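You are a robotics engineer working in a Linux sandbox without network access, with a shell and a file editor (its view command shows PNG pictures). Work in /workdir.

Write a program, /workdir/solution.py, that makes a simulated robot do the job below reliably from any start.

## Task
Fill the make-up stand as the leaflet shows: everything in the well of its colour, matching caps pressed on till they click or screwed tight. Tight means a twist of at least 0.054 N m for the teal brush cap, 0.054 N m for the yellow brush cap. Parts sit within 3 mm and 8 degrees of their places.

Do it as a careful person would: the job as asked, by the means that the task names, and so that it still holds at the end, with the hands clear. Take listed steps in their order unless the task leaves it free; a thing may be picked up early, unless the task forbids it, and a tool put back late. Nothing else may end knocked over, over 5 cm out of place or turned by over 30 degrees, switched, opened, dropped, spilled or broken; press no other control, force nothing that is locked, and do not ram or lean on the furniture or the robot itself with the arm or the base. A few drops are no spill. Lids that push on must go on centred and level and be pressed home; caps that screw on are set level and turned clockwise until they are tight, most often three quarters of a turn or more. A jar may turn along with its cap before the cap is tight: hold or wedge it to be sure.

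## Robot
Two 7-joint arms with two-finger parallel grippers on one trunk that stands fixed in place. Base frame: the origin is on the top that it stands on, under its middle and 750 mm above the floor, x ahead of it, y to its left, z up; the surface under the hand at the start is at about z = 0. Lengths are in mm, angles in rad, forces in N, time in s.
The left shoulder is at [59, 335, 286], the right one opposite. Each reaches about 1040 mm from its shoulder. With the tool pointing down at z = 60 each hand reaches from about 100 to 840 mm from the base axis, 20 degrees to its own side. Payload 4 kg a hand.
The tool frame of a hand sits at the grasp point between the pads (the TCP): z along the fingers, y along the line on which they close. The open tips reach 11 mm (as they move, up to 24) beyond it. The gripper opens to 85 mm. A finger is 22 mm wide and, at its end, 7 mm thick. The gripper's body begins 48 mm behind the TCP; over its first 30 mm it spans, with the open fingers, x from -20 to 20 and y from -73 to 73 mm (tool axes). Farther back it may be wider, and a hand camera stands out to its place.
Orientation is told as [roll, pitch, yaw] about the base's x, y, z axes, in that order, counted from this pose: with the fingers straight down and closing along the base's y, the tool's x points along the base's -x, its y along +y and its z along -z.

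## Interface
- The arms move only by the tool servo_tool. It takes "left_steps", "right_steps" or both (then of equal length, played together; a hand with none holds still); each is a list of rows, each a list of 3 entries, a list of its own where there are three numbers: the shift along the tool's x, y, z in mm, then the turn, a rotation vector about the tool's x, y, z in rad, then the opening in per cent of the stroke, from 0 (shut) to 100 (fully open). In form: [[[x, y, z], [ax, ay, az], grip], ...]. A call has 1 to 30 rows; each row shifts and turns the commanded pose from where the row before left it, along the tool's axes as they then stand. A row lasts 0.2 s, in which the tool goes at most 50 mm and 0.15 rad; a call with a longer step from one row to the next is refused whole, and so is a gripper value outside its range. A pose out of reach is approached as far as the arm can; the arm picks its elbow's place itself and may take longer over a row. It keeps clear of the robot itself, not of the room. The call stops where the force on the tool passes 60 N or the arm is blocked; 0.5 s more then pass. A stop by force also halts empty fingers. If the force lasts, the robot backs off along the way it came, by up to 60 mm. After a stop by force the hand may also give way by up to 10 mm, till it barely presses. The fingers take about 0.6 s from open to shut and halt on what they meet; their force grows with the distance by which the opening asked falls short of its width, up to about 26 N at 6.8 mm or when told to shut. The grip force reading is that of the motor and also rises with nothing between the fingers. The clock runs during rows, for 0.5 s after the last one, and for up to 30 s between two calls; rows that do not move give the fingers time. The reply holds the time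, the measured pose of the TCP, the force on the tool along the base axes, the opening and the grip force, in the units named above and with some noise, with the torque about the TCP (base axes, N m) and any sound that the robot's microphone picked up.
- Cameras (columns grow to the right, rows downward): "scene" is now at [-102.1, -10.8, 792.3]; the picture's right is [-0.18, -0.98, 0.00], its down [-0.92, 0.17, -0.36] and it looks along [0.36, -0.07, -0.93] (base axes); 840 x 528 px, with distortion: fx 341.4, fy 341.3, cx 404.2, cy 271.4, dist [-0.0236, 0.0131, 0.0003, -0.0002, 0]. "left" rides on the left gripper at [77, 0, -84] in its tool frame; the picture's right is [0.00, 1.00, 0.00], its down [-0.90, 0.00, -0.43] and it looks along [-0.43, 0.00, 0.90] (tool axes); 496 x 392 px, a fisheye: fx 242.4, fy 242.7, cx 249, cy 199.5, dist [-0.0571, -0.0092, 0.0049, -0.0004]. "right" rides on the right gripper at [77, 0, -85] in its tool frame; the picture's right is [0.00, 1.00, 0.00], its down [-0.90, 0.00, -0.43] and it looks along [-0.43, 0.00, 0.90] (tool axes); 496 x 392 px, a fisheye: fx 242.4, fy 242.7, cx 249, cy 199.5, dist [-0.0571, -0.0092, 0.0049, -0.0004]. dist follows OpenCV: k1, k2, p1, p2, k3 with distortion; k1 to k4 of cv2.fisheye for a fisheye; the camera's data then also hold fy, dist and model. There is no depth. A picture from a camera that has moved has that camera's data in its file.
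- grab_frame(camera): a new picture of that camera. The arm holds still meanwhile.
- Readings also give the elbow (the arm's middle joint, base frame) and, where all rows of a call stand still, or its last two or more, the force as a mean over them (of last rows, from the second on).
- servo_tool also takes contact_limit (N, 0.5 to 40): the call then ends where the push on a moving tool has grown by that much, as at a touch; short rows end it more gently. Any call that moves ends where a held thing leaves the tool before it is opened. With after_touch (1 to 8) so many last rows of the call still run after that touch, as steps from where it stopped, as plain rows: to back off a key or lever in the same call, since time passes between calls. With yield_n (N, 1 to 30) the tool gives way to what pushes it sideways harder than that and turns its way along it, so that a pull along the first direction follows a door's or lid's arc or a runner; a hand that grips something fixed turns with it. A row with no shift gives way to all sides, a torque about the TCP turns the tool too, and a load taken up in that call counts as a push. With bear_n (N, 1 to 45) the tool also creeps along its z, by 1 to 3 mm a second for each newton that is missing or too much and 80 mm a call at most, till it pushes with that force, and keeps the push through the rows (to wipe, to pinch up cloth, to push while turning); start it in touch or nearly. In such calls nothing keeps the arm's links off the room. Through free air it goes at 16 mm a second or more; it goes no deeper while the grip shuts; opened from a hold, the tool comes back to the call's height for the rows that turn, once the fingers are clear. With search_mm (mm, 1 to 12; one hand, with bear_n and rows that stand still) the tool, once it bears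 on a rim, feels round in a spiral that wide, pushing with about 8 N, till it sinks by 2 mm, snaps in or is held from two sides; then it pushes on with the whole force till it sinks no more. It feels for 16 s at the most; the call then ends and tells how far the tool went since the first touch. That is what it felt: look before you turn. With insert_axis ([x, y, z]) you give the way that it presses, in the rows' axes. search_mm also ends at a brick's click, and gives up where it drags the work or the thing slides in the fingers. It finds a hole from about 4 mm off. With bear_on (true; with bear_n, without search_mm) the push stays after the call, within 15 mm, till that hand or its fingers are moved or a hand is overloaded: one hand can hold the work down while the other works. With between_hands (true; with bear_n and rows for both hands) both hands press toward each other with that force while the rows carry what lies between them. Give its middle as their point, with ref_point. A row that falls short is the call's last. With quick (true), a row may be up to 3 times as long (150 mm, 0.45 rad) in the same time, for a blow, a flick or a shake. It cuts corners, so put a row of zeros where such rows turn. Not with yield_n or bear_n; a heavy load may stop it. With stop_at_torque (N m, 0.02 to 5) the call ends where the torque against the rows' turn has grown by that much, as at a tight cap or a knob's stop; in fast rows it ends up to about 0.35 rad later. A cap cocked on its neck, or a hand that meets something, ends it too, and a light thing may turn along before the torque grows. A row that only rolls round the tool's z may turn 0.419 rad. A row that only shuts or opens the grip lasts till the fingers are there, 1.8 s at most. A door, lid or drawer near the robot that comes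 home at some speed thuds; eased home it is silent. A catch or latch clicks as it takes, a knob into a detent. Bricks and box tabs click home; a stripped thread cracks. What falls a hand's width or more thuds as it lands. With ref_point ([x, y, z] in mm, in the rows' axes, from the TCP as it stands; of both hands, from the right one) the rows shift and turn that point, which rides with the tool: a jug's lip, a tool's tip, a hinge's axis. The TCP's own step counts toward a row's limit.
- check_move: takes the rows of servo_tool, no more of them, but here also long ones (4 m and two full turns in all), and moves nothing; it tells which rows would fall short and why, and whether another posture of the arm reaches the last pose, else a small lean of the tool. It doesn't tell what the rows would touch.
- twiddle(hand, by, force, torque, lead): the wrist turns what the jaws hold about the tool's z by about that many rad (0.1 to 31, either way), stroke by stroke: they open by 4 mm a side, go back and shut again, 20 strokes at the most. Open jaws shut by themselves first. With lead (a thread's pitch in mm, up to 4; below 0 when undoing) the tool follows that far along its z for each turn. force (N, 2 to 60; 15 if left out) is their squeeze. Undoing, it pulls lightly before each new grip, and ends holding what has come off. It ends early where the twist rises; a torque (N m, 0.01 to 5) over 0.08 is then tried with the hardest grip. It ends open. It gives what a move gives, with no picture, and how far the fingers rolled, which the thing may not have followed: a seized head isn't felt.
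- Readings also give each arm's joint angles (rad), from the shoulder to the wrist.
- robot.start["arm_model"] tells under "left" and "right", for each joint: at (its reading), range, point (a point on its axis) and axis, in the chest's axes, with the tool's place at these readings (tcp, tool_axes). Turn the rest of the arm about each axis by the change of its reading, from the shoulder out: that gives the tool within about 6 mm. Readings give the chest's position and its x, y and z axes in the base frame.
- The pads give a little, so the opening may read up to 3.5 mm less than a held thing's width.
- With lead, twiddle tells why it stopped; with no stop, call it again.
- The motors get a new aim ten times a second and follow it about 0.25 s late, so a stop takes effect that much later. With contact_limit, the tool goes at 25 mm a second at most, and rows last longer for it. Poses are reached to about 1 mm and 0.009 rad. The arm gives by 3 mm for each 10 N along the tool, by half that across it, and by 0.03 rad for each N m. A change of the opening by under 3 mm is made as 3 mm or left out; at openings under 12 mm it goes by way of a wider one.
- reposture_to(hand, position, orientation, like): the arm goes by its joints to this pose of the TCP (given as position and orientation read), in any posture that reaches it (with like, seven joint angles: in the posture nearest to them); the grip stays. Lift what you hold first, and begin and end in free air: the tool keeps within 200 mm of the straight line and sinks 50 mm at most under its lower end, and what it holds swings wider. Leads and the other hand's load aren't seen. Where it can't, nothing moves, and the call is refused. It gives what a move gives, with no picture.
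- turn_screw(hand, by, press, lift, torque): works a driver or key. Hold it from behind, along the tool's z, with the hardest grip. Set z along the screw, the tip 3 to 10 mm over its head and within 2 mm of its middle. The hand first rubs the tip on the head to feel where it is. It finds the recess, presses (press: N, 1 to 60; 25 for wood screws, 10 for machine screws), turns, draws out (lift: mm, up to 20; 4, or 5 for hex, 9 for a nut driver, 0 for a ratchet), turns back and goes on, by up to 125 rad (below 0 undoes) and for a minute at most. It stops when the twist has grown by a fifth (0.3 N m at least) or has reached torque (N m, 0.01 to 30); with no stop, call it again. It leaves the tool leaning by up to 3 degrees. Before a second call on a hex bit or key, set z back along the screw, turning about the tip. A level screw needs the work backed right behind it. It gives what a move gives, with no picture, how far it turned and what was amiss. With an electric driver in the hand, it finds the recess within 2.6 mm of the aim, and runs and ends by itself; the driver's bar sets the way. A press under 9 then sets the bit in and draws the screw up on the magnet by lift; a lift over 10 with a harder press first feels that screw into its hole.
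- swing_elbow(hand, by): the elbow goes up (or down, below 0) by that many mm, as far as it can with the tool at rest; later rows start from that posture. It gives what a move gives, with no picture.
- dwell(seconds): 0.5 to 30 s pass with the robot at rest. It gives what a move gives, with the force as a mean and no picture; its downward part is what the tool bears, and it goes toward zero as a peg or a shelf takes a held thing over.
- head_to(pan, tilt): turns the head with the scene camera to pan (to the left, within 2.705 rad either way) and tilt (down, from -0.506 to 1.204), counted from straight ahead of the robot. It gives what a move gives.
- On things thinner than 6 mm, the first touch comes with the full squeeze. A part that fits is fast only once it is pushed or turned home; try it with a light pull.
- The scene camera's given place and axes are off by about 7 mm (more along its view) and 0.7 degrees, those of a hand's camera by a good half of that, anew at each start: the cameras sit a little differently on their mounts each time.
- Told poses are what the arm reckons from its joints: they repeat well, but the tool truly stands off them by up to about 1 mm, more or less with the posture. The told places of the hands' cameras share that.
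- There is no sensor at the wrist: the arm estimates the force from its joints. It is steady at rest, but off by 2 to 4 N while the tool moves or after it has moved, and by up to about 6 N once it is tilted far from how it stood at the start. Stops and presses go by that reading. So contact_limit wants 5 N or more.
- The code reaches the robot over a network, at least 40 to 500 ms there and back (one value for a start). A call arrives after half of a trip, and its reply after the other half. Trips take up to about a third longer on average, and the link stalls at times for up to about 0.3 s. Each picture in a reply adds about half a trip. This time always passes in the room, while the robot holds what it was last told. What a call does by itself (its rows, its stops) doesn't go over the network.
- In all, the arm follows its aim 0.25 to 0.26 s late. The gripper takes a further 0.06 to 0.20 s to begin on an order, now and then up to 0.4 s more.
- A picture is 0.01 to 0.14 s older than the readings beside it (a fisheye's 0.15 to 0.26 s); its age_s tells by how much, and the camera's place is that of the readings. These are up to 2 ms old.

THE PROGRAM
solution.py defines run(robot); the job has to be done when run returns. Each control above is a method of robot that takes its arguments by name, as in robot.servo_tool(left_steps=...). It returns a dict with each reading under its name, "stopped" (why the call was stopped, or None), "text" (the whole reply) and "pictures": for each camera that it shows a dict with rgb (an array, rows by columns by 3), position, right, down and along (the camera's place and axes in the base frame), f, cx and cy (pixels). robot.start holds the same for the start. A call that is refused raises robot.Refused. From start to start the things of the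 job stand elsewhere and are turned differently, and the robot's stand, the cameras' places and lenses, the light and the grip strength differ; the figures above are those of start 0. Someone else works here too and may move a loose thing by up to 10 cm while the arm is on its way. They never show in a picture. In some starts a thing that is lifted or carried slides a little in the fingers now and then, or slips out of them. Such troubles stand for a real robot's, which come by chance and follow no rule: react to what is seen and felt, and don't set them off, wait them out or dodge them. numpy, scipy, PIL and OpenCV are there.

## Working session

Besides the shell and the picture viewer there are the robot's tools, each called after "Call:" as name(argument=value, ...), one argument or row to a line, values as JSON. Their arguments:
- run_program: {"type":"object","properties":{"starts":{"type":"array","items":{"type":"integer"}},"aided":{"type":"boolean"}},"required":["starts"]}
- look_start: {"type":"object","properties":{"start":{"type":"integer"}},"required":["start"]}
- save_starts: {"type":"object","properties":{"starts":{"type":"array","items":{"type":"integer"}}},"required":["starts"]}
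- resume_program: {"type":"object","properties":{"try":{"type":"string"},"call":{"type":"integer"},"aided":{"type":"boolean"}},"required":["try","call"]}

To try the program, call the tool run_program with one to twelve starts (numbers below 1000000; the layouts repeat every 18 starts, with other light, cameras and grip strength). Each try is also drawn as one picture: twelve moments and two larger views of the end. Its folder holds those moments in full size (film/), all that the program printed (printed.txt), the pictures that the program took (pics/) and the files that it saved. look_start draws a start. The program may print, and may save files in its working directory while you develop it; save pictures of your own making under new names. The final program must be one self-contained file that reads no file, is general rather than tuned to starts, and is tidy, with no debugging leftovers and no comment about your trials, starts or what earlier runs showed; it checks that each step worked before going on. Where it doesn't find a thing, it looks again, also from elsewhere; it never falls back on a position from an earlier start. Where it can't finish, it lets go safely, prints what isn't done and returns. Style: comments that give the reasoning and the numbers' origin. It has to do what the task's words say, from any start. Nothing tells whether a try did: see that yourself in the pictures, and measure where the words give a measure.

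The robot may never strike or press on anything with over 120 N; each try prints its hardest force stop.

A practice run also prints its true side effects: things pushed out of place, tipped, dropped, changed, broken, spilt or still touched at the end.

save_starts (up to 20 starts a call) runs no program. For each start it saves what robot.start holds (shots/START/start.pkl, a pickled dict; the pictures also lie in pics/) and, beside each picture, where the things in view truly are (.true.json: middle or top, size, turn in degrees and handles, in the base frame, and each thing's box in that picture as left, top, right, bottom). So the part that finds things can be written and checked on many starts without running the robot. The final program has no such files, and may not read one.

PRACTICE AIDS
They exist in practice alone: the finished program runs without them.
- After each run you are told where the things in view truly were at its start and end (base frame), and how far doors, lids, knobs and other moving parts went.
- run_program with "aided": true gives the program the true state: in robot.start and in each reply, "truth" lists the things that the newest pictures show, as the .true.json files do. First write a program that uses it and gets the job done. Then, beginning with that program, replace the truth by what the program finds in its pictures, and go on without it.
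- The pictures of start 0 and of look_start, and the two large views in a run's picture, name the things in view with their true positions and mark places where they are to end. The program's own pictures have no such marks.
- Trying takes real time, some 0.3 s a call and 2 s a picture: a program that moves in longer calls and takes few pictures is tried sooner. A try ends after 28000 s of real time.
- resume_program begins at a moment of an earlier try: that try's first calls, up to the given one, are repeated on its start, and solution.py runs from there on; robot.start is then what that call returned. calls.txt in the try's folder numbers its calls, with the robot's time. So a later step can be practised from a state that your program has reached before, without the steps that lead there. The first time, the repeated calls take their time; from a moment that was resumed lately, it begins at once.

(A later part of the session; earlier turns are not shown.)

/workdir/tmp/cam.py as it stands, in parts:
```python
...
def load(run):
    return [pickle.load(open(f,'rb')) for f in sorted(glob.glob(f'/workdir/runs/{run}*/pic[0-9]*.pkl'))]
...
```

```bash
cd /workdir && cat src/b_things.py && cat src/c_view.py
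```

```text
from a_kin import *
# ---------------------------------------------------------------------------------------------
# The things. Their sizes are measured in calibrated close-ups. A part's frame has its origin in
# the middle of its foot (of a cap: of its mouth) and z toward the end that is up in the stand.
# ---------------------------------------------------------------------------------------------

def round_piece(paint, *rings, at=(0, 0)):
    """A convex piece through rings of (height, radius), as (paint, corner points)."""
    angles = np.arange(24) * np.pi / 12
    return paint, np.array([(at[0] + r * np.cos(a), at[1] + r * np.sin(a), z)
                            for z, r in rings for a in angles])


def box_piece(paint, half, height, rounding=0.0):
    """A box on the plane z = 0, with rounded edges if asked."""
    size = np.array([*half, height / 2])
    steps = np.array(list(np.ndindex(2, 2, 2)))
    corner = size - rounding + rounding * unit(steps[1:] if rounding else steps[:1])
    return paint, ((2 * steps - 1)[:, None] * corner).reshape(-1, 3) + size * EZ


# "own" stands for the part's colour.
SHAPES = {
    "nail polish": [box_piece("own", (14, 14), 38, 2.5), round_piece("white", (38, 6), (50, 6)),
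                    round_piece("hole", (50.01, 4))],
    "brush cap": [round_piece("own", (0, 10), (36, 9)), round_piece("hole", (-0.01, 6.5)),
                  round_piece("white", (-13, 1.5), (-0.02, 1.5)),
                  round_piece("own", (-22, 1), (-17, 2), (-13, 1.7))],
    "lipstick": [round_piece("black", (0, 8), (2, 9), (22, 9)), round_piece("own", (22, 9.5), (36, 9.5)),
                 round_piece("gold", (36, 7.5), (54, 7.5)),
                 round_piece("own", (54, 6), (63, 6), (69, 4.5), (72, 2))],
    "lipstick cap": [round_piece("own", (0, 10), (44, 10)), round_piece("hole", (-0.01, 8))],
    "blusher brush": [round_piece("own", (0, 7), (64, 7)), round_piece("gold", (64, 7), (80, 7)),
                      round_piece("hair", (80, 7), (100, 12), (108, 10), (114, 3))],
}
LYING_SLOPE = {"brush cap": 0.03, "blusher brush": -0.05}        # rad by which a lying part's top end dips
STAND_TOP, STAND_HALF = 30.0, (105, 60)
# For each colour: what goes into its well, the well's middle and the middle of the dot beside it.
WELLS = {
    "teal": ("nail polish", (-56, 34), (-85, 34)),
    "yellow": ("nail polish", (56, 34), (85, 34)),
    "pink": ("lipstick", (-75, -22.4), (-75, -45.25)),
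    "red": ("lipstick", (-25, -22.4), (-25, -45.25)),
    "purple": ("lipstick", (25, -22.4), (25, -45.25)),
    "orange": ("lipstick", (75, -22.4), (75, -45.25)),
    "blue": ("blusher brush", (0, 41.2), (0, 21)),
}
DOT_RADIUS = 8.25
BOARD_TOP, BOARD_HALF = 8.0, (110, 100)
# The sockets and pegs on each hand's board: x, y, radius, top.
FITTINGS = {
    "left": [(0, 62, 15, 18), (0, 0, 15, 18), (-75, 62, 15, 18), (-75, -62, 15, 18), (75, -30, 14, 32)],
    "right": [(34.5, 62, 13, 34), (-55.5, 0, 13, 34), (34.5, 0, 6.5, 16), (34.5, -62, 6.5, 16),
              (-55.5, 62, 6.5, 16), (-55.5, -62, 6.5, 16)],
}
LEAFLET_HALF, LEAFLET_HEIGHT, LEAFLET_SLOPE = 210, 302, np.radians(62)      # an A3 card that leans back


class Thing:
    """Something made of convex pieces, with a pose. The lowest `sunk` mm of it are out of sight."""

    def __init__(self, name, pieces, frame=None, colour=None):
        self.name, self.pieces, self.frame, self.colour, self.sunk = name, pieces, frame, colour, None
        corners = np.vstack([points for _, points in pieces])
        self.low, self.high = corners.min(0), corners.max(0)

    def middle(self, frame=None):
        return apply(self.frame if frame is None else frame, (self.low + self.high) / 2)


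class Part(Thing):
    def __init__(self, colour, kind):
        super().__init__(f"{colour} {kind}",
                         [(colour if paint == "own" else paint, points) for paint, points in SHAPES[kind]])
        self.colour, self.kind = colour, kind
        self.square = kind == "nail polish"
        body = next(points for paint, points in self.pieces if paint == colour)
        self.core, self.radius = body.mean(0), body[:, 0].max()     # of its thick, coloured piece

    def standing(self, x, y, floor, yaw=0.0):
        return flat_pose(x, y, floor, yaw)

    def lying(self, x, y, floor, yaw):
        """Its pose on its side, with the core over (x, y) and the top toward yaw."""
        axes = turn(yaw * EZ) @ turn((np.pi / 2 + LYING_SLOPE.get(self.kind, 0)) * EY)
        return pose(axes, (x, y, floor + self.radius) - axes @ self.core)


def make_stand():
    pieces = [box_piece("plain", STAND_HALF, STAND_TOP)]
    for colour, (_, _, dot) in WELLS.items():
        pieces.append(round_piece(colour, (STAND_TOP + 0.2, DOT_RADIUS), at=dot))
    return Thing("stand", pieces)


def finger_tip(width):
    """How far the tips reach beyond the TCP: the fingers swing on links of 57.5 mm."""
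    return np.sqrt(57.5 ** 2 - (width / 2 - 5.7) ** 2) - 33


def hand_blocks(width):
    """The gripper as tapered blocks in the tool frame: (spacing of test points, 2 x 2 x 2 corners)."""
    def block(spacing, *ends):      # an end is (half width in x, y from, y to, z)
        return spacing, np.array([[[(x, y, z) for x in (-half, half)] for y in (a, b)] for half, a, b, z in ends])

    pad, tip = width / 2, finger_tip(width)
    finger = [block(4, (11, pad, pad + 7.5, tip), (11, pad, pad + 7.5, tip - 37.5)),
              block(8, (7, pad + 7, pad + 13, tip - 6), (13.5, pad + 2, pad + 31, tip - 50)),
              block(12, (19.5, pad + 2, pad + 13, tip - 40), (19.5, 7, 21, -77)),
              block(12, (11, pad + 19, pad + 31, tip - 48), (11, 52, 66, -62 - 0.3 * width))]
    palm = block(12, (16, -22, 22, -48), (20, -50, 50, -95))
    return finger + [(spacing, corners * (1, -1, 1)) for spacing, corners in finger] + [palm]


def make_hand(frame, width):
    return Thing("hand", [("plain", corners.reshape(8, 3)) for _, corners in hand_blocks(width)], frame)
from b_things import *
# ---------------------------------------------------------------------------------------------
# Pictures
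# ---------------------------------------------------------------------------------------------

# Hue (degrees) and saturation, each with its spread, as measured in white-balanced pictures.
PAINTS = {
    "teal": (176, 18, 0.58, 0.17), "blue": (222, 5, 0.77, 0.12), "purple": (278, 12, 0.62, 0.13),
    "pink": (339, 7, 0.46, 0.10), "red": (1, 4.5, 0.78, 0.17), "orange": (23, 3, 0.88, 0.11),
    "yellow": (47.5, 3, 0.81, 0.13), "gold": (35, 3.5, 0.82, 0.09), "hair": (20, 3, 0.40, 0.09),
    "wood": (34, 3, 0.43, 0.11), "grey": (0, 1e4, 0.0, 0.10),
}


def ramp(value, low, high):
    return np.clip((value - low) / (high - low), 0, 1)


def sample(image, pixels, outside=0.0):
    """Bilinear look-up at pixels of any shape."""
    flat = np.asarray(pixels, np.float32).reshape(-1, 2)
    rows = np.resize(flat, (len(flat) // 1024 + 1, 1024, 2))
    found = cv2.remap(image, rows, None, cv2.INTER_LINEAR, borderValue=outside)
    return found.reshape((-1,) + image.shape[2:])[:len(flat)].reshape(np.shape(pixels)[:-1] + image.shape[2:])


class View:
    """A picture with its camera. `doubt` is how far (mm) things may be from where it shows them."""

    def __init__(self, picture, mount, doubt):
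        self.lens, self.doubt = picture, doubt
        self.told = pose(axes_from(picture["along"], picture["down"]), picture["position"])
        self.frame = self.told @ mount
        rgb = picture["rgb"].astype(np.float32)
        smooth = cv2.GaussianBlur(rgb, (0, 0), 0.8)
        # The table, the stand and the wall are grey or white and fill most of any picture.
        bright = smooth.max(2)
        white = np.median(smooth[(smooth.min(2) >= 0.7 * bright) & (bright >= np.median(bright))], 0)
        self.rgb = rgb / white
        self.hsv = cv2.cvtColor(smooth / white, cv2.COLOR_RGB2HSV)
        self.usable = np.ones(bright.shape, np.uint8)
        if picture["model"] == "fisheye":       # black outside a circle as wide as the picture
            rows, columns = np.indices(bright.shape)
            self.usable[np.hypot(columns - picture["cx"], rows - picture["cy"]) > 0.485 * bright.shape[1]] = 0
        self.paints = self.classify()

    def classify(self):
        """For each paint, how likely each pixel shows it. Dark pixels tell little, being noisy."""
        hue, saturation, value = cv2.split(self.hsv)
        chroma, noise = value * saturation, 0.02
        logs = []
        for mean_hue, hue_spread, mean_saturation, saturation_spread in PAINTS.values():
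            off = np.radians((hue - mean_hue + 180) % 360 - 180)
            logs.append(-0.5 * ((chroma * off) ** 2 / (noise ** 2 + (chroma * (hue_spread / 57.3)) ** 2)
                                + (chroma - value * mean_saturation) ** 2
                                / (noise ** 2 + (value * saturation_spread) ** 2)))
        odds = np.exp(logs - np.max(logs, 0))
        odds[-2:] *= 2                          # most of a picture is board or table
        odds[:-2] *= ramp(chroma, 0.04, 0.09)
        paints = dict(zip(PAINTS, odds / (odds.sum(0) + 1e-3)))
        paints["gold"] = paints["gold"] + paints["yellow"]      # its highlights
        paints["black"] = ramp(-value, -0.42, -0.25) * ramp(-chroma, -0.22, -0.14)
        paints["white"] = paints["grey"] * ramp(value, 0.3, 0.5)
        closed = cv2.morphologyEx(value, cv2.MORPH_CLOSE, np.ones((21, 21), np.uint8))
        paints["hole"] = ramp(1 - value / (closed + 0.02), 0.2, 0.5)
        darkest = value * (1 - saturation)
        paints["ink"] = ramp(1 - darkest / (cv2.dilate(darkest, np.ones((15, 15), np.uint8)) + 0.05), 0.1, 0.6)
        paints["dark"] = ramp(-value, -0.6, -0.4) * ramp(-chroma, -0.16, -0.1)
        return paints

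    def project(self, points):
        x, y, z = np.moveaxis((np.asarray(points, float) - self.frame[:3, 3]) @ self.frame[:3, :3], -1, 0)
        k = self.lens["dist"]
        if self.lens["model"] == "fisheye":
            radius = np.hypot(x, y) + 1e-9
            angle = np.minimum(np.arctan2(radius, z), 1.6)
            square = angle ** 2
            scale = angle * (1 + square * (k[0] + square * (k[1] + square * (k[2] + square * k[3])))) / radius
            x, y = x * scale, y * scale
        else:
            x, y = x / np.maximum(z, 1), y / np.maximum(z, 1)
            square = x * x + y * y
            scale = 1 + square * (k[0] + square * (k[1] + square * k[4])) + 2 * (k[2] * y + k[3] * x)
            x, y = x * scale + k[3] * square, y * scale + k[2] * square
        return np.stack([self.lens["f"] * x + self.lens["cx"], self.lens["fy"] * y + self.lens["cy"]], -1)

    def scale(self, point):
        """Pixels to the mm at this point."""
        return self.lens["f"] / norm(point - self.frame[:3, 3])

    def shows(self, points):
        return sample(self.usable, self.project(points)) > 0

    def rim(self, points):
        """Points about 2 px apart round the outline of a convex piece, and its direction there."""
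        rays = points - self.frame[:3, 3]
        local = rays @ axes_from(unit(rays).mean(0), self.frame[:3, 1])
        plane = self.lens["f"] * local[:, :2] / np.maximum(local[:, 2:], 1)
        hull = cv2.convexHull(plane.astype(np.float32), returnPoints=False)[:, 0]
        hull = np.append(hull, hull[0])
        way = np.append(0, np.cumsum(norm(np.diff(plane[hull], axis=0)) + 1e-9))
        count = int(np.clip(way[-1] / 2, 12, 160))
        side, share = np.divmod(np.interp((np.arange(count) + 0.5) * way[-1] / count, way, np.arange(len(way))), 1)
        start, end = points[hull[side.astype(int)]], points[hull[side.astype(int) + 1]]
        return start + share[:, None] * (end - start), unit(end - start)

    def fill(self, image, rim, value):
        cv2.fillPoly(image, [np.rint(self.project(rim) * 16).astype(np.int32)], value, shift=4)

    def rims(self, thing, frame):
        """(paint, outline, direction) of a thing's pieces, the farthest first. They are stacked along z."""
        eye = apply(inverse(frame), self.frame[:3, 3])[2]
        result = []
        for paint, points in sorted(thing.pieces, key=lambda piece: min(eye - piece[1][:, 2].min(),
                                                                        piece[1][:, 2].max() - eye)):
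            if thing.sunk is not None:
                if points[:, 2].max() <= thing.sunk:
                    continue
                points = np.maximum(points, (-np.inf, -np.inf, thing.sunk))
            result.append((paint, *self.rim(apply(frame, points))))
        return result

    def open_to(self, point, others):
        """The usable pixels, less those of the others that are nearer than this point."""
        hidden = np.zeros_like(self.usable)
        for other in others:
            if point is None or self.scale(other.middle()) > self.scale(point):
                for _, rim, _ in self.rims(other, other.frame):
                    self.fill(hidden, rim, 1)
        return self.usable & (1 - cv2.dilate(hidden, np.ones((3, 3), np.uint8)))

    def match(self, thing, frame, mask):
        """Areas (mm2) of the thing at this pose: that with the right paint, all of it, and its paint beyond it."""
        rims = self.rims(thing, frame)
        labels = np.zeros_like(mask)
        for number, (_, rim, _) in enumerate(rims, 1):
            self.fill(labels, rim, number)
        x, y, w, h = cv2.boundingRect(labels)
        box = np.s_[max(y - 4, 0):y + h + 4, max(x - 4, 0):x + w + 4]
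        inner, outer = (cv2.dilate(labels[box], np.ones((n, n), np.uint8)) > 0 for n in (3, 9))
        areas = np.array([0, 0, self.paints[thing.colour][box][outer & ~inner & (mask[box] > 0)].sum()])
        labels = labels[box] * mask[box]
        for number, (paint, _, _) in enumerate(rims, 1):
            seen = self.paints[paint][box][labels == number]
            right = seen.sum() * (0.3 if paint == "white" else 1)       # the table is white too
            areas[:2] += right, seen.size
        return areas / self.scale(thing.middle(frame)) ** 2

    def edges(self, thing, frame, mask, reach):
        """Outline points (in the thing's frame), the edges found within `reach` px of them, and normals."""
        covered = 1 - mask
        steps = np.arange(-reach - 2, reach + 2.1, 0.5)
        found = [(np.zeros((0, 3)), np.zeros((0, 2)), np.zeros((0, 2)))]
        for paint, rim, direction in reversed(self.rims(thing, frame)):
            pixels = self.project(rim)
            along = unit(self.project(rim + 0.1 * direction) - pixels)
            normal = along[:, ::-1] * (1, -1)
            free = sample(covered, pixels[:, None] + normal[:, None] * [[-2], [0], [1]], 1).max(1) == 0
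            self.fill(covered, rim, 1)
            if paint not in self.paints or paint == "hole" or not free.any():
                continue
            rim, pixels, along, normal = rim[free], pixels[free], along[free], normal[free]
            lines = pixels[:, None] + normal[:, None] * steps[:, None]
            rgb = np.mean([sample(self.rgb, lines + s * along[:, None]) for s in (-1, 0, 1)], 0)
            if paint in PAINTS:                 # shadows change the brightness, so go by the colour
                rgb -= 0.75 * rgb.mean(2, keepdims=True)
            inside = sample(self.paints[paint], lines)
            change = norm(rgb[:, 2:] - rgb[:, :-2])
            worth = change[:, 3:-3] * np.maximum(inside[:, :-8] - inside[:, 8:], 0)
            best = np.argmax(worth * np.exp(-0.5 * (steps[4:-4] / reach) ** 2), 1)
            rows, near = np.arange(len(best))[:, None], best[:, None] + np.arange(7)
            weight = np.maximum(change[rows, near] - 0.5 * change[rows, near].max(1, keepdims=True), 1e-9)
            offset = (weight * steps[near + 1]).sum(1) / weight.sum(1)
            good = worth[rows[:, 0], best] > 0.02
            found.append((apply(inverse(frame), rim[good]), (pixels + normal * offset[:, None])[good], normal[good]))
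        return [np.vstack(column) for column in zip(*found)]


def nudged(frame, step, about):
    """The pose shifted by step[:3] and turned by step[3:] about a point."""
    spin = turn(step[3:6])
    return pose(spin @ frame[:3, :3], about + step[:3] + spin @ (frame[:3, 3] - about))


def fit(thing, frame, views, masks, prior, reaches=(6, 4, 2.5, 2)):
    """Move a thing until its outlines lie on the edges in the views.

    prior(frame) tells how far a pose is from what else is known, in standard deviations. Each view
    may be shifted by its doubt, and blur may swell its outlines by a fraction of a pixel.
    """
    probes = np.diag([0.01] * 3 + [1e-4] * 3)
    for reach in reaches:
        matches = [(view, *view.edges(thing, frame, mask, reach)) for view, mask in zip(views, masks)]
        matches = [m for m in matches if len(m[1]) >= 8]
        if not matches:
            break
        about = thing.middle(frame)

        def misfit(trial):
            return np.concatenate([((view.project(apply(trial, points)) - edge) * normal).sum(1)
                                   for view, points, edge, normal in matches] + [prior(trial)])

        error = misfit(frame)
        slopes = np.zeros((len(error), 6 + 3 * len(matches)))
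        for i, probe in enumerate(probes):
            slopes[:, i] = (misfit(nudged(frame, probe, about)) - error) / probe[i]
        count, leeway = 0, [10.0] * 3 + [0.3] * 3
        for i, (view, _, _, normal) in enumerate(matches):
            slopes[count:count + len(normal), 6 + 3 * i:9 + 3 * i] = np.column_stack([normal, np.ones(len(normal))])
            leeway += [view.doubt * view.scale(about)] * 2 + [0.15]
            count += len(normal)
        step, weight = np.zeros(len(leeway)), np.ones(len(error))
        for tolerance in (reach, reach / 2, reach / 4, reach / 4):      # stray edges lose their say
            weight[:count] = 2.0 / (1 + ((error + slopes @ step)[:count] / tolerance) ** 2)
            weighted = slopes.T * weight
            step = -np.linalg.solve(weighted @ slopes + np.diag(np.power(leeway, -2.0)), weighted @ error)
        frame = nudged(frame, step, about)
    return frame


def no_prior(_):
    return np.zeros(0)


def find_stand(view):
    """The stand's rough pose from its coloured dots, or None. Parts in it may hide some of them."""
    cell = 2.0
    grid = np.stack(np.meshgrid(np.arange(-40, 640, cell), np.arange(-440, 440, cell), STAND_TOP, indexing="ij"), -1)
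    pixels = view.project(grid[:, :, 0])
    spread = np.hypot(*np.mgrid[-7:8, -7:8]) * cell
    disc, ring = (k / k.sum() for k in (spread < DOT_RADIUS - 1, abs(spread - DOT_RADIUS - 4) < 1.5))
    around = cv2.filter2D(sample(view.paints["white"], pixels), -1, ring)
    dots = {colour: cv2.dilate(cv2.filter2D(sample(view.paints[colour], pixels), -1, disc) * around, np.ones((3, 3)))
            for colour in WELLS}
    edge = int(100 / cell)
    rows, columns = np.array(around.shape) - 2 * edge
    best, frame = 1.8, None                     # better than two whole dots could be by chance
    for yaw in np.radians(np.arange(0, 360, 2)):
        total = 0
        for colour, (_, _, dot) in WELLS.items():
            i, j = np.rint(turn(yaw * EZ)[:2, :2] @ dot / cell).astype(int) + edge
            total = total + dots[colour][i:i + rows, j:j + columns]
        _, score, _, (j, i) = cv2.minMaxLoc(cv2.blur(total, (3, 3)))
        if score > best:
            best, frame = score, flat_pose(*grid[i + edge, j + edge, 0, :2], 0, yaw)
    return frame


def solve_mount(views, stand):
    """How a hand camera sits off its told place, from views of the stand; and the worst misfit (mm).

    Turning the hand moves the stand's seeming place round a circle as wide as the camera's error.
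    The arm's own error, which differs a little from view to view, is solved along with it.
    """
    edges = []
    for view in views:
        view.frame = view.told
        frame = find_stand(view)
        if frame is None:
            return np.eye(4), np.inf
        frame = fit(stand, frame, [view], [view.usable], no_prior)
        edges.append(view.edges(stand, frame, view.usable, 2))

    def misfit(x):
        mount, place = pose(turn(x[3:6] / 1000), x[:3]), flat_pose(x[6], x[7], 0, x[8])
        errors = [x[:3] / 4, x[3:6] / 5]        # the mount is within some mm and mrad of the told one
        for view, (points, edge, normal), slip in zip(views, edges, x[9:].reshape(-1, 6)):
            view.frame = view.told @ mount @ pose(turn(slip[3:] * 0.001), slip[:3] * 0.25)
            error = ((view.project(apply(place, points)) - edge) * normal).sum(1)
            errors += [(error - error.mean()) / 0.4, slip]
        return np.concatenate(errors)

    start = np.zeros(9 + 6 * len(views))
    start[6:9] = *frame[:2, 3], yaw_of(frame)
    x = least_squares(misfit, start).x
    mount = pose(turn(x[3:6] / 1000), x[:3])
    for view in views:
        view.frame = view.told @ mount
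    return mount, 0.25 * abs(x[9:]).max()
```

```bash
cd /workdir && cat src/d_find.py && cat tmp/t11.py && cat tmp/data.py && cat tmp/show.py && cat tmp/cam.py
```

```text
from c_view import *
# ---------------------------------------------------------------------------------------------
# Finding things
# ---------------------------------------------------------------------------------------------

CELL = 3.0
TABLE = np.stack(np.meshgrid(np.arange(0, 760, CELL), np.arange(-720, 800, CELL), 0.0, indexing="ij"), -1)[:, :, 0]


def likeness(views, masks, paint, points):
    """How much these points look like this paint, on average in the views that show them."""
    total = count = 0
    for view, mask in zip(views, masks):
        pixels = view.project(points)
        shown = sample(mask, pixels)
        total, count = total + shown * sample(view.paints[paint], pixels), count + shown
    return total / np.maximum(count, 1)


def on_map(image, points):
    """Look points up in a map of the table."""
    cells = (np.asarray(points)[..., :2] - TABLE[0, 0, :2]) / CELL
    return sample(image, np.clip(cells, 0, np.array(image.shape) - 1)[..., ::-1])


def locate(views, marks, yaws, where=True):
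    """The flat pose at which marks of (paint, point, weight) fit the views best, and how well (up to 1)."""
    maps = {}
    for paint, point, _ in marks:
        if (paint, point[2]) not in maps:
            seen = likeness(views, [view.usable for view in views], paint, TABLE + point[2] * EZ)
            maps[paint, point[2]] = cv2.blur(seen.astype(np.float32), (3, 3))
    best, frame = -np.inf, None
    for yaw in yaws:
        total = 0
        for paint, point, weight in marks:
            cells = np.rint(turn(yaw * EZ) @ point / CELL).astype(int)
            total = total + weight * np.roll(maps[paint, point[2]], -cells[:2], (0, 1))
        _, score, _, (j, i) = cv2.minMaxLoc(np.where(where, total, -99))
        if score > best:
            best, frame = score, flat_pose(*TABLE[i, j], yaw)
    return frame, best / sum(max(weight, 0) for _, _, weight in marks)


def find_board(views, hand):
    """The wooden board on this hand's side, or None."""
    edge = [(i * BOARD_HALF[0], j * BOARD_HALF[1]) for i in (-1, -0.5, 0, 0.5, 1) for j in (-1, -0.5, 0, 0.5, 1)
            if max(abs(i), abs(j)) == 1]
    marks = [("wood", (x * size, y * size, BOARD_TOP), weight)
             for x, y in edge for size, weight in ((0.5, 0.5), (0.95, 1), (1.05, -1))]
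    side = TABLE[..., 1] > 0 if hand == "left" else TABLE[..., 1] < 0
    frame, score = locate(views, marks, np.radians(np.arange(-30, 31, 3)), side)
    if score < 0.35:
        return None
    board = Thing(hand + " board", [box_piece("wood", BOARD_HALF, BOARD_TOP)])
    board.frame = level(fit(board, frame, views, [view.usable for view in views], level_prior(0)))
    return board


def find_leaflet(views):
    """The pose of the middle of the leaflet's foot (x away from the robot), by its print; or None."""
    printed = [(193, 128), (92, 128), (-120, 134), (-180, 134), (179, 82), (163, 82), (148, 70), (132, 70),
               (42, 92), (42, 70), (-22, 82), (-39, 82), (-59, 92), (-57, 70), (-72, 70), (-20, 60), (-45, 50),
               (-80, 55), (-125, 82), (-151, 82), (-175, 82), (-118, 55), (-141, 55), (-162, 55), (-184, 55)]
    blank = [(u, 15) for u in (185, 90, -10, -60, -110, -150, -190)] + \
            [(u, 110) for u in (160, 120, 65, 10, -20, -85, -120, -150, -185)] + \
            [(u, 92) for u in (110, 80, 15, -92)] + [(-30, 128), (-70, 128), (-15, 35), (-95, 35)]
    cos, sin = np.cos(LEAFLET_SLOPE), np.sin(LEAFLET_SLOPE)
    marks = [("ink", (up * cos, left, up * sin + 2), weight)
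             for points, weight in ((printed, 1), (blank, -1)) for left, up in points]
    frame, score = locate(views, marks, np.radians(np.arange(-30, 31, 1.5)))
    return frame if score > 0.3 else None


def find_trolley(views, board):
    """The pose of the trolley's castor nearest to the robot's middle, or None. It stands beyond the left board."""
    marks = [("hole", (0, 0, 14), 1), ("black", (0, 0, 14), 1), ("black", (0, 186, 14), 1)]
    for angle in np.arange(6) * np.pi / 3:
        marks += [("black", (*8 * heading(angle)[:2], 14), 0.5), ("black", (*36 * heading(angle)[:2], 14), -1)]
    ahead, left, _ = np.moveaxis(TABLE - board.frame[:3, 3], -1, 0)
    frame, score = locate(views, marks, [0.0], (abs(ahead) < 150) & (left > 120) & (left < 330))
    return frame if score > 0.25 else None


def find_cloth(views):
    """A map of the distance (mm, below 0 inside) to large dark areas: heaped cloth, and where the table ends."""
    light = np.zeros(TABLE.shape[:2], bool)
    for view in views:
        pixels = view.project(TABLE + 10 * EZ)
        light |= (sample(view.usable, pixels) > 0) & (sample(view.paints["dark"], pixels) < 0.5)
    dark = cv2.morphologyEx((~light).astype(np.uint8), cv2.MORPH_CLOSE, np.ones((3, 3), np.uint8))
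    dark = cv2.morphologyEx(dark, cv2.MORPH_OPEN, cv2.getStructuringElement(cv2.MORPH_ELLIPSE, (15, 15)))
    dark = cv2.morphologyEx(dark, cv2.MORPH_CLOSE, np.ones((15, 15), np.uint8))
    return CELL * (cv2.distanceTransform(1 - dark, cv2.DIST_L2, 5) - cv2.distanceTransform(dark, cv2.DIST_L2, 5))


def level(frame):
    return flat_pose(*frame[:3, 3], yaw_of(frame))


def level_prior(floor):
    return lambda frame: np.array([(frame[2, 3] - floor) / 0.5, frame[0, 2] / 0.002, frame[1, 2] / 0.002])


def resting_prior(part, frame):
    """Holds a part at the height and slope that it has in this pose."""
    height = apply(frame, part.core)[2]

    def prior(trial):
        slope = (trial[2, :3] - frame[2, :3]) / 0.004
        return np.append(slope, (apply(trial, part.core)[2] - height) / 0.5)
    return prior


def match(part, frame, views, masks):
    """The area (mm2 a view) that speaks for this pose, and the share of the part that has the right paint.

    Wrong paint inside the outline counts little against it, as the glossy parts mirror the room.
    """
    right, area, beyond = np.sum([view.match(part, frame, mask) for view, mask in zip(views, masks)], 0)
    return (right - 0.4 * (area - right) - beyond) / len(views), (right - beyond) / max(area, 150)


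def search_part(part, views, others, floor_at, where):
    """Poses of a part anywhere on the table as (gain, share, pose), the best first."""
    twins = [other for other in others if other.colour == part.colour]
    clear = [view.open_to(None, twins) for view in views]
    seeds = np.zeros(TABLE.shape[:2], np.uint8)
    floor = TABLE[where] + floor_at(TABLE[where])[:, None] * EZ
    for height in (part.radius, part.core[2], 0.55 * part.high[2]):
        seeds[where] |= likeness(views, clear, part.colour, floor + height * EZ) > 0.33
    count, labels = cv2.connectedComponents(seeds)

    # Points just inside the part's thick pieces must show their paints from every side.
    probes = [(paint, points.mean(0) + 0.8 * (points[::7] - points.mean(0)))
              for paint, points in part.pieces if paint not in ("white", "hole") and points[:, 0].max() > 5]
    lying = [part.lying(0, 0, 0, yaw) for yaw in np.radians(np.arange(0, 360, 15))]
    standing = [part.standing(0, 0, 0, yaw) for yaw in np.radians(np.arange(0, 90 if part.square else 1, 15))]
    guesses = []
    for label in range(1, count):
        places = floor[labels[where] == label]
        if len(places) < 6:
            continue
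        scores = np.array([np.mean(np.hstack([likeness(views, clear, paint, places[:, None] + apply(base, points))
                                              for paint, points in probes]), 1) for base in lying + standing])
        best = scores.max(1)
        first = np.argmax(best[:24])
        for group in [(first + k + np.arange(-2, 3)) % 24 for k in (0, 6, 12, 18)] + [np.arange(24, len(best))]:
            k = group[np.argmax(best[group])]
            guesses.append((best[k], shifted((lying + standing)[k], np.median(places[scores[k] > best[k] - 0.01], 0))))
    guesses.sort(key=lambda guess: -guess[0])

    found = []
    for score, frame in guesses[:10]:
        if score > max(0.25, guesses[0][0] - 0.4):
            masks = [mask & view.open_to(part.middle(frame), others) for view, mask in zip(views, clear)]
            found.append(settle_fit(part, frame, views, masks, floor_at))
    return sorted(found, key=lambda item: -item[0])


def settle_fit(part, frame, views, masks, floor_at):
    """Fit a part as resting flat; as leaning on something only where the views clearly say so."""
    free = fit(part, frame, views, masks, resting_prior(part, frame), (6, 4))
    free = fit(part, free, views, masks, no_prior, (4, 3, 2))
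    core = apply(free, part.core)
    if free[2, 2] > 0.7:
        floor = min((0.0, BOARD_TOP, floor_at(core)), key=lambda top: abs(free[2, 3] - top))
        flat = part.standing(*core[:2], floor, yaw_of(free))
    else:
        floor = min((0.0, BOARD_TOP, floor_at(core)), key=lambda top: abs(core[2] - part.radius - top))
        flat = part.lying(*core[:2], floor, np.arctan2(free[1, 2], free[0, 2]))
    flat = fit(part, flat, views, masks, resting_prior(part, flat), (3, 2))
    as_flat, as_free = match(part, flat, views, masks), match(part, free, views, masks)
    return (*as_free, free) if as_free[0] > 1.04 * as_flat[0] + 5 else (*as_flat, flat)
from data import *
import multiprocessing as mp
cv2.setNumThreads(1)
def inside(frame,half,p): return (abs(apply(inverse(frame),p)[...,:2])<half).all(-1)
def one(i):
    out=[];D=raw(i);T=truth(D);V=views(i,D);t0=time.time()
    st=make_stand();sv=[v for v in V if v.tag=='stand' and v.h=='left']
    B=[v for v in V if v.tag=='board']
    t=[t for t in D[0]['truth']+D[3]['truth'] if t['name']=='make-up stand'][0]
    T={**T,**truth(D[:6])}
    st.frame=flat_pose(*t['centre'][:2],0,np.radians(t['yaw']))
    boards={h:find_board([v for v in B if v.h==h],h) for h in HANDS}
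    def floor_at(p):
        return np.maximum(STAND_TOP*inside(st.frame,STAND_HALF,p),BOARD_TOP*(inside(boards['left'].frame,BOARD_HALF,p)|inside(boards['right'].frame,BOARD_HALF,p)))
    others=[]
    for c,(_,_,dot) in WELLS.items():
        d=Thing('dot',[round_piece(c,(STAND_TOP,DOT_RADIUS+1),at=dot)],st.frame);d.colour=c;others.append(d)
    others.append(st)
    names=[(c,'nail polish') for c in('teal','yellow')]+[('blue','blusher brush')]+[(c,'brush cap') for c in('teal','yellow')]+[(c,k) for k in('lipstick cap','lipstick') for c in('pink','red','purple','orange')]
    res={}
    for c,k in names:
        p=Part(c,k);p.sunk=24 if c=='blue' else None;h='right' if 'cap' in k else 'left'
        where=norm(TABLE-boards[h].frame[:3,3])<290
        f=search_part(p,[v for v in B if v.h==h],others,floor_at,where)
        t=T[p.name]
        if not f: out.append(f'{i} {p.name} NONE');continue
        p.frame=f[0][2];others.append(p);res[p.name]=p.frame
        e=p.middle()-t['centre'];tilt=np.degrees(np.arccos(p.frame[2,2]))
        if t['tilt']>45: dy=(np.degrees(np.arctan2(p.frame[1,2],p.frame[0,2]))-t['yaw'])%180-90
        else: dy=(np.degrees(yaw_of(p.frame))-t['yaw']+45)%90-45 if p.square else 0
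        away=unit(p.middle()-boards[h].frame[:3,3])@p.frame[:3,2]
        if norm(e)>5 or abs(tilt-t['tilt'])>6 or f[0][1]<.3 or (t['tilt']>45 and k!='brush cap' and away<0):
            out.append(f"{i} {p.name} {t['centre']} e={e} tilt {tilt:.0f}/{t['tilt']} dyaw {dy:.1f} away {away:.1f} {[(round(g),round(float(s),2)) for g,s,_ in f[:2]]}")
    pickle.dump(dict(parts=res,stand=st.frame,boards={h:b.frame for h,b in boards.items()}),open(f'found{i}.pkl','wb'))
    return '\n'.join(out+[f'-- {i} {time.time()-t0:.0f}s'])
if __name__=='__main__':
    L=[int(a) for a in sys.argv[1:]] or list(RUNS)
    with mp.Pool(2) as P:
        for r in P.imap(one,L): print(r,flush=True)
import sys,time,os;sys.path.insert(0,'/workdir/src')
from c_view import *
import cam,pickle
np.set_printoptions(precision=2,suppress=True,linewidth=170)
RUNS={i:('005' if i in(3,5,14,15) else '006')+f'_start{i}/' for i in range(18) if i not in (9,10)}
def raw(i):
    import glob
    return [pickle.load(open(f,'rb')) for f in sorted(glob.glob(f'/workdir/runs/{RUNS[i]}pic[0-9]*.pkl'))]
def truth(D): return {t['name']:t for d in D for t in d['truth']}
def mounts(i): return pickle.load(open('/workdir/tmp/mounts.pkl','rb'))[i]
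from d_find import *
def views(i,D=None):
    D=D or raw(i);M=mounts(i);V=[]
    for d in D:
        h=d['cam'];v=View(d['p'],M[h],.6);v.usable=v.open_to(None,[make_hand(d['tool'][h],d['r'][h+'_gripper_width'])]);v.tag=d['tag'];v.h=h;V.append(v)
    return V
def ori(r,p,y): return Rotation.from_euler('xyz',[r,p,y]).as_matrix()@TOOL_DOWN
def first(i):
    s=cam.start(i);V=[]
    H=[make_hand(pose(ori(*s[h+'_orientation']),s[h+'_position']),85) for h in HANDS]
    for c,p in s['pictures'].items():
        v=View(p,np.eye(4),6);v.usable=v.open_to(None,H);V.append(v)
    return V
from data import *
def crop(v,p,frame,size=100,px=200,paint=True):
    c=v.project(p.middle(frame));k=px/(size*v.scale(p.middle(frame)))
    M=np.array([[k,0,px/2-k*c[0]],[0,k,px/2-k*c[1]]])
    im=cv2.warpAffine(np.clip(v.rgb*190,0,255).astype(np.uint8)[:,:,::-1].copy(),M,(px,px),flags=cv2.INTER_CUBIC)
    pm=cv2.warpAffine((np.dstack([v.paints['black'],v.paints[p.colour],v.paints['gold' if p.kind in('lipstick','blusher brush') else 'hole']])*255*(.3+.7*v.usable[...,None])).astype(np.uint8),M,(px,px))
    for _,rim,_ in v.rims(p,frame):
        q=np.rint((v.project(rim)*k+M[:,2])*16).astype(np.int32)
        cv2.polylines(pm if paint else im,[q],True,(255,255,255),1,cv2.LINE_AA,4)
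    return np.vstack([im,pm]) if paint else im
if __name__=='__main__':
    i=int(sys.argv[1]);V=views(i);F=pickle.load(open(f'found{i}.pkl','rb'))['parts'];ims=[]
    for n in sys.argv[2:]:
        p=Part(*n.split(' ',1));h='right' if 'cap' in n else 'left'
        if n not in F: t=truth(raw(i))[n];F[n]=flat_pose(*t['centre'][:2],8,0)
        ims+=[crop(v,p,F[n]) for v in V if v.h==h and v.tag=='board']
    cv2.imwrite('o.png',cam.grid(ims,6))
import numpy as np,cv2,pickle,json
def project(p,P):
    P=np.asarray(P,float)
    R=np.array([p['right'],p['down'],p['along']],float)
    q=(P-np.asarray(p['position']))@R.T
    d=p['dist']
    if p['model']=='fisheye':
        r=np.hypot(q[...,0],q[...,1]);th=np.arctan2(r,q[...,2])
        td=th*(1+d[0]*th**2+d[1]*th**4+d[2]*th**6+d[3]*th**8)
        s=td/np.maximum(r,1e-9);x=q[...,0]*s;y=q[...,1]*s
    else:
        a=q[...,0]/q[...,2];b=q[...,1]/q[...,2];r2=a*a+b*b
        k=1+d[0]*r2+d[1]*r2**2+d[4]*r2**3
        x=a*k+2*d[2]*a*b+d[3]*(r2+2*a*a);y=b*k+d[2]*(r2+2*b*b)+2*d[3]*a*b
    return np.stack([p['f']*x+p['cx'],p['fy']*y+p['cy']],-1)
def ortho(p,x0,x1,y0,y1,z,s):
    X,Y=np.meshgrid(np.arange(x1,x0,-1/s),np.arange(y1,y0,-1/s),indexing='ij')
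    uv=project(p,np.stack([X,Y,np.full_like(X,z)],-1)).astype(np.float32)
    return cv2.remap(p['rgb'],uv[...,0],uv[...,1],cv2.INTER_CUBIC)
def start(i): return pickle.load(open(f'/workdir/shots/{i}/start.pkl','rb'))
import glob
def load(run):
    return [pickle.load(open(f,'rb')) for f in sorted(glob.glob(f'/workdir/runs/{run}*/pic[0-9]*.pkl'))]
def bright(im,k=None):
    im=im.astype(float); k=k or 230/np.percentile(im,97)
    return np.ascontiguousarray(np.clip(im*k,0,255).astype(np.uint8)[:,:,::-1])
def grid(ims,n):
    ims=list(ims)
    while len(ims)%n: ims.append(ims[0]*0)
    return np.vstack([np.hstack(ims[i:i+n]) for i in range(0,len(ims),n)])
```

```bash
cd /workdir && cat tmp/dev.py && cat tmp/e0.py && cat tmp/e3.py | head -80 && head -c 600 tmp/arm.py
```

```text
import pickle,time
np.set_printoptions(precision=3,suppress=True,linewidth=170)
def ori(r,p,y): return Rotation.from_euler('xyz',[r,p,y]).as_matrix()@TOOL_DOWN
class D:
    def __init__(s,robot):
        s.robot=robot; s.r=robot.start; s.n=0
        s.g={h:s.r[h+'_gripper_width']/0.85 if s.r[h+'_finger_force']<5 else 0 for h in HANDS}
        s.g={h:min(v,100) for h,v in s.g.items()}
        s.r.setdefault('arm_model',ARM)
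        if 1:
            s.ch={h:Chain(s.r['arm_model'][h],pose(np.array(s.r['chest axes']).T,s.r['chest position'])) for h in HANDS}
        s.cmd={h:s.pose(h) for h in HANDS}
        s.T={t['name']:t for t in s.r.get('truth',[])}
    def pose(s,h): return pose(ori(*s.r[h+'_orientation']),s.r[h+'_position'])
    def q(s,h): return np.array(s.r[h+'_joint angles'])
    def rep(s,h,tag):
        P=s.pose(h);G=s.cmd[h];r=s.r
        extra=[l for l in r['text'].split('\n') if not l.startswith(('left_','right_','time','chest','head pan','left joints','right joints'))]
        extra=[l.replace("the force on the tool changed by as much as was asked; the commanded pose now lies on the row's line, as far along as the tool got",'TOUCH') for l in extra if not l.startswith(('hardest press','stops so'))]
        if not getattr(s,'quiet',0) or extra: print(r['time'],h[0],tag,P[:3,3],'err',(P[:3,3]-G[:3,3]).round(1),'F',r[h+'_wrist_force'],'Tz',r[h+'_torque'][2],'w',r[h+'_gripper_width'],r[h+'_finger_force'],*extra)
    def go(s,h,G,g=None,step=40,still=0,**kw):
        if g is not None: s.g[h]=g
        A=s.cmd[h];d,a=apart(A,G);n=int(max(np.ceil(d/step),np.ceil(a/0.14),1));rows=[];P=A
        for i in range(n):
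            Q=between(A,G,(i+1)/n);E=inverse(P)@Q;P=Q
            rows.append([E[:3,3].tolist(),turn_of(E[:3,:3]).tolist(),s.g[h]])
        rows+=[[[0,0,0],[0,0,0],s.g[h]]]*still
        s.r=s.robot.servo_tool(**{h+'_steps':rows},**kw); s.cmd[h]=G; s.rep(h,'go')
        if kw or s.r['stopped'] or apart(G,s.pose(h))[0]>3: s.cmd[h]=s.pose(h)
    def jump(s,h,G):
        c=s.ch[h];Q=c.postures(G)
        if not len(Q): print('NO POSTURE',G[:3,3]);return False
        Q=c.follow(Q,G);q=s.q(h)
        el=c.forward(Q)[1][:,3]
        k=np.argmin(norm(Q-q)+5*np.maximum(0,.6-c.slack(Q))+(700-el[:,2])/60)
        try:
            s.r=s.robot.reposture_to(hand=h,position=G[:3,3].tolist(),orientation=Rotation.from_matrix(G[:3,:3]@TOOL_DOWN).as_euler('xyz').tolist(),like=Q[k].tolist())
        except s.robot.Refused as e: print('refused',e);return False
        s.cmd[h]=G;s.rep(h,'jump');print('    dq',Q[k]-q,'miss',s.q(h)-Q[k]);return True
    def pic(s,c,tag=''):
        r=s.robot.grab_frame(camera=c)
        s.T.update({t['name']:t for t in r.get('truth',[])})
        pickle.dump(dict(p=r['pictures'][c],cam=c,truth=r.get('truth'),tag=tag,r={k:v for k,v in s.r.items() if k!='pictures'},tool={h:s.pose(h) for h in HANDS}),open(f'pic{s.n:03d}.pkl','wb')); s.n+=1
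        return r
    def tell(s,*names):
        for n in names:
            t=s.T[n];print('   TRUE',n,t['centre'],t['yaw'],t['tilt'],t['foot_top_z'])
def view(target,yaw,pitch,dist):
    R=ori(0,pitch,yaw); along=R@np.array([-.431,0,.902])
    return pose(R,np.array(target)-dist*along-R@np.array([77,0,-84]))
WELL={"teal":(-56,34),"yellow":(56,34),"pink":(-75,-22.4),"red":(-25,-22.4),"purple":(25,-22.4),"orange":(75,-22.4),"blue":(0,41.2)}
def wrap(a,m): return (a+m/2)%m-m/2
def P(x,y,z,yaw=0): return pose(ori(0,0,yaw),(x,y,z))
def well(d,c):
    t=d.T['make-up stand'];return apply(flat_pose(*t['centre'][:2],0,np.radians(t['yaw'])),(*WELL[c],0))[:2],np.radians(t['yaw'])
def run(robot):
    d=D(robot);h='right';d.quiet=1;d.rep=lambda *a:0
    d.go(h,P(400,-390,160),0,still=2);d.pic(h);d.tell('teal brush cap')
    for x,ys in ((455,(-405,-412,-420,-430,-445,-470,-500,-540)),(385,(-425,-440,-470,-520)),(330,(-470,-500,-540)),(280,(-560,-600))):
        for y in ys:
            z=150 if y<-460 else 90
            d.go(h,P(x,y,z),still=1);d.go(h,P(x,y,22),step=5,contact_limit=6);print(x,y,round(d.pose(h)[2,3]-23.9,1),d.r[h+'_wrist_force'],end='; ')
            d.go(h,P(x,y,150 if y<-440 else 90))
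    d.go(h,P(400,-390,160),0,still=2);d.pic(h);d.tell('teal brush cap')
    d.go(h,P(300,-400,300),0)
    for pan in (.7,-.7):
        robot.head_to(pan=pan,tilt=.3);d.pic('scene')
ARM={'left': {'at': [0.05498, 0.38851, -0.61645, 1.55177, 0.23126, 1.27461, 2.43822], 'range': [[-3.05433, 3.05433], [-2.19911, 2.19911], [-3.05433, 3.05433], [0.03491, 2.53073], [-3.05433, 3.05433], [-2.04204, 2.04204], [-3.05433, 3.05433]], 'point': [[60.0, 330.0, -128.3], [60.3, 335.4, 0.0], [140.2, 337.3, 194.7], [216.1, 328.0, 390.8], [364.4, 193.9, 331.5], [441.6, 128.2, 300.6], [441.6, 128.1, 133.2]], 'axis': [[0.0, 0.0, -1.0], [0.055, 0.9985, 0.0], [0.3783, -0.0208, 0.9255], [0.579, 0.7853, -0.219], [0.7293, -0.619, -0.2914], [0.6472, 0.7624, 0.0002], [0.0006, -0.0002, -1.0]], 'slides'
```

View /workdir/start0/pics/000_scene.png

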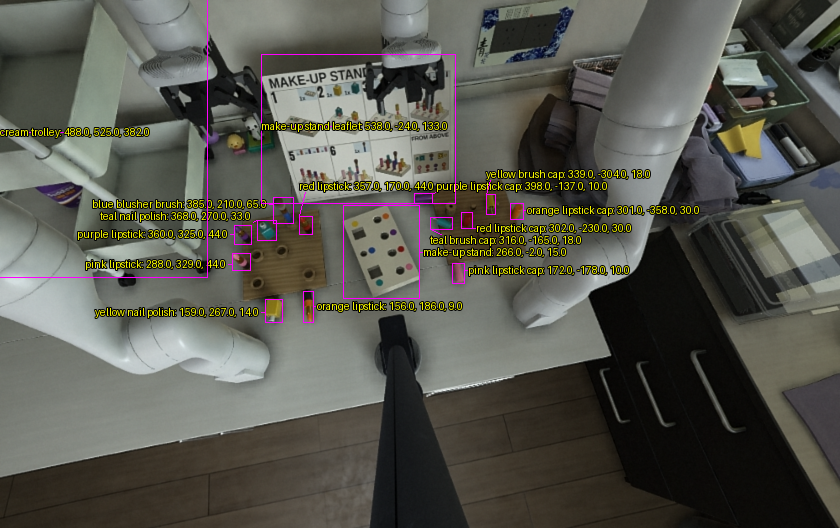

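```bash
cd /workdir/tmp && cat > t16.py <<'E'
import json,glob
for i in range(18):
    T={}
    for f in glob.glob(f'/workdir/shots/{i}/pics/*.true.json'):
        j=json.load(open(f))
        for t in (j if isinstance(j,list) else j['things']): T[t['name']]=t
    s=T['make-up stand'];o=f"{i}: stand {s['centre'][:2]} {s['yaw']:.0f} leaf {T['make-up stand leaflet']['centre'][:2]} | "
    for n,t in T.items():
        if any(k in n for k in('lipstick','polish','brush')) and (t['tilt']>5 or 'blusher' in n):
            o+=''.join(w[0] for w in n.split())+f"({t['centre'][0]:.0f},{t['centre'][1]:.0f},{t['centre'][2]:.0f};{t['yaw']:.0f},{t['tilt']:.0f}) "
    print(o.replace('.0',''))
E
python3 t16.py
```

```text
0: stand [266, -2] 12 leaf [538, -24] | ol(156,186,9;90,90) ynp(159,267,14;78,90) bbb(385,210,65;90,0) plc(172,-178,10;-92,90) plc(398,-137,10;179,90) tbc(316,-165,18;-37,92) ybc(339,-304,18;-100,92) 
1: stand [269, -58] 104 leaf [561, -37] | bbb(385,160,65;90,0) plc(437,-383,10;75,90) rlc(177,-334,10;-98,90) tbc(186,-306,10;48,92) ybc(328,-254,18;141,92) 
2: stand [264, -12] -96 leaf [536, -60] | pl(403,377,9;180,90) rl(466,271,9;92,90) bbb(385,210,65;90,0) rlc(442,-310,10;90,90) tbc(337,-375,10;99,92) ybc(279,-311,18;-145,92) 
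3: stand [271, -66] -91 leaf [557, -89] | tnp(157,232,14;-107,90) ynp(436,247,29;-130,17) bbb(385,160,65;90,0) plc(443,-359,10;89,90) rlc(299,-442,10;0,90) plc(265,-191,23;-169,43) tbc(371,-299,18;19,92) ybc(324,-299,18;-44,92) 
4: stand [281, 5] 150 leaf [525, -6] | rl(285,387,9;1,90) ol(159,284,9;-86,90) tnp(350,373,14;-142,90) bbb(385,210,65;90,0) plc(442,-350,10;-91,90) plc(443,-280,10;-101,90) tbc(221,-332,18;-114,92) ybc(344,-171,18;-55,92) 
5: stand [235, 63] -92 leaf [485, 53] | pl(212,439,9;-177,90) ynp(300,429,14;73,90) bbb(335,260,65;90,0) rlc(124,-152,10;91,90) tbc(77,-204,10;-96,92) ybc(247,-289,18;-63,92) 
6: stand [261, -14] 13 leaf [545, 10] | ynp(286,384,14;172,90) bbb(385,210,65;90,0) rlc(304,-134,10;-175,90) tbc(384,-387,12;-3,67) ybc(262,-294,18;126,92) Traceback (most recent call last):
  File "/workdir/tmp/t16.py", line 7, in <module>
    s=T['make-up stand'];o=f"{i}: stand {s['centre'][:2]} {s['yaw']:.0f} leaf {T['make-up stand leaflet']['centre'][:2]} | "
                                                                               ~^^^^^^^^^^^^^^^^^^^^^^^^^
KeyError: 'make-up stand leaflet'
```

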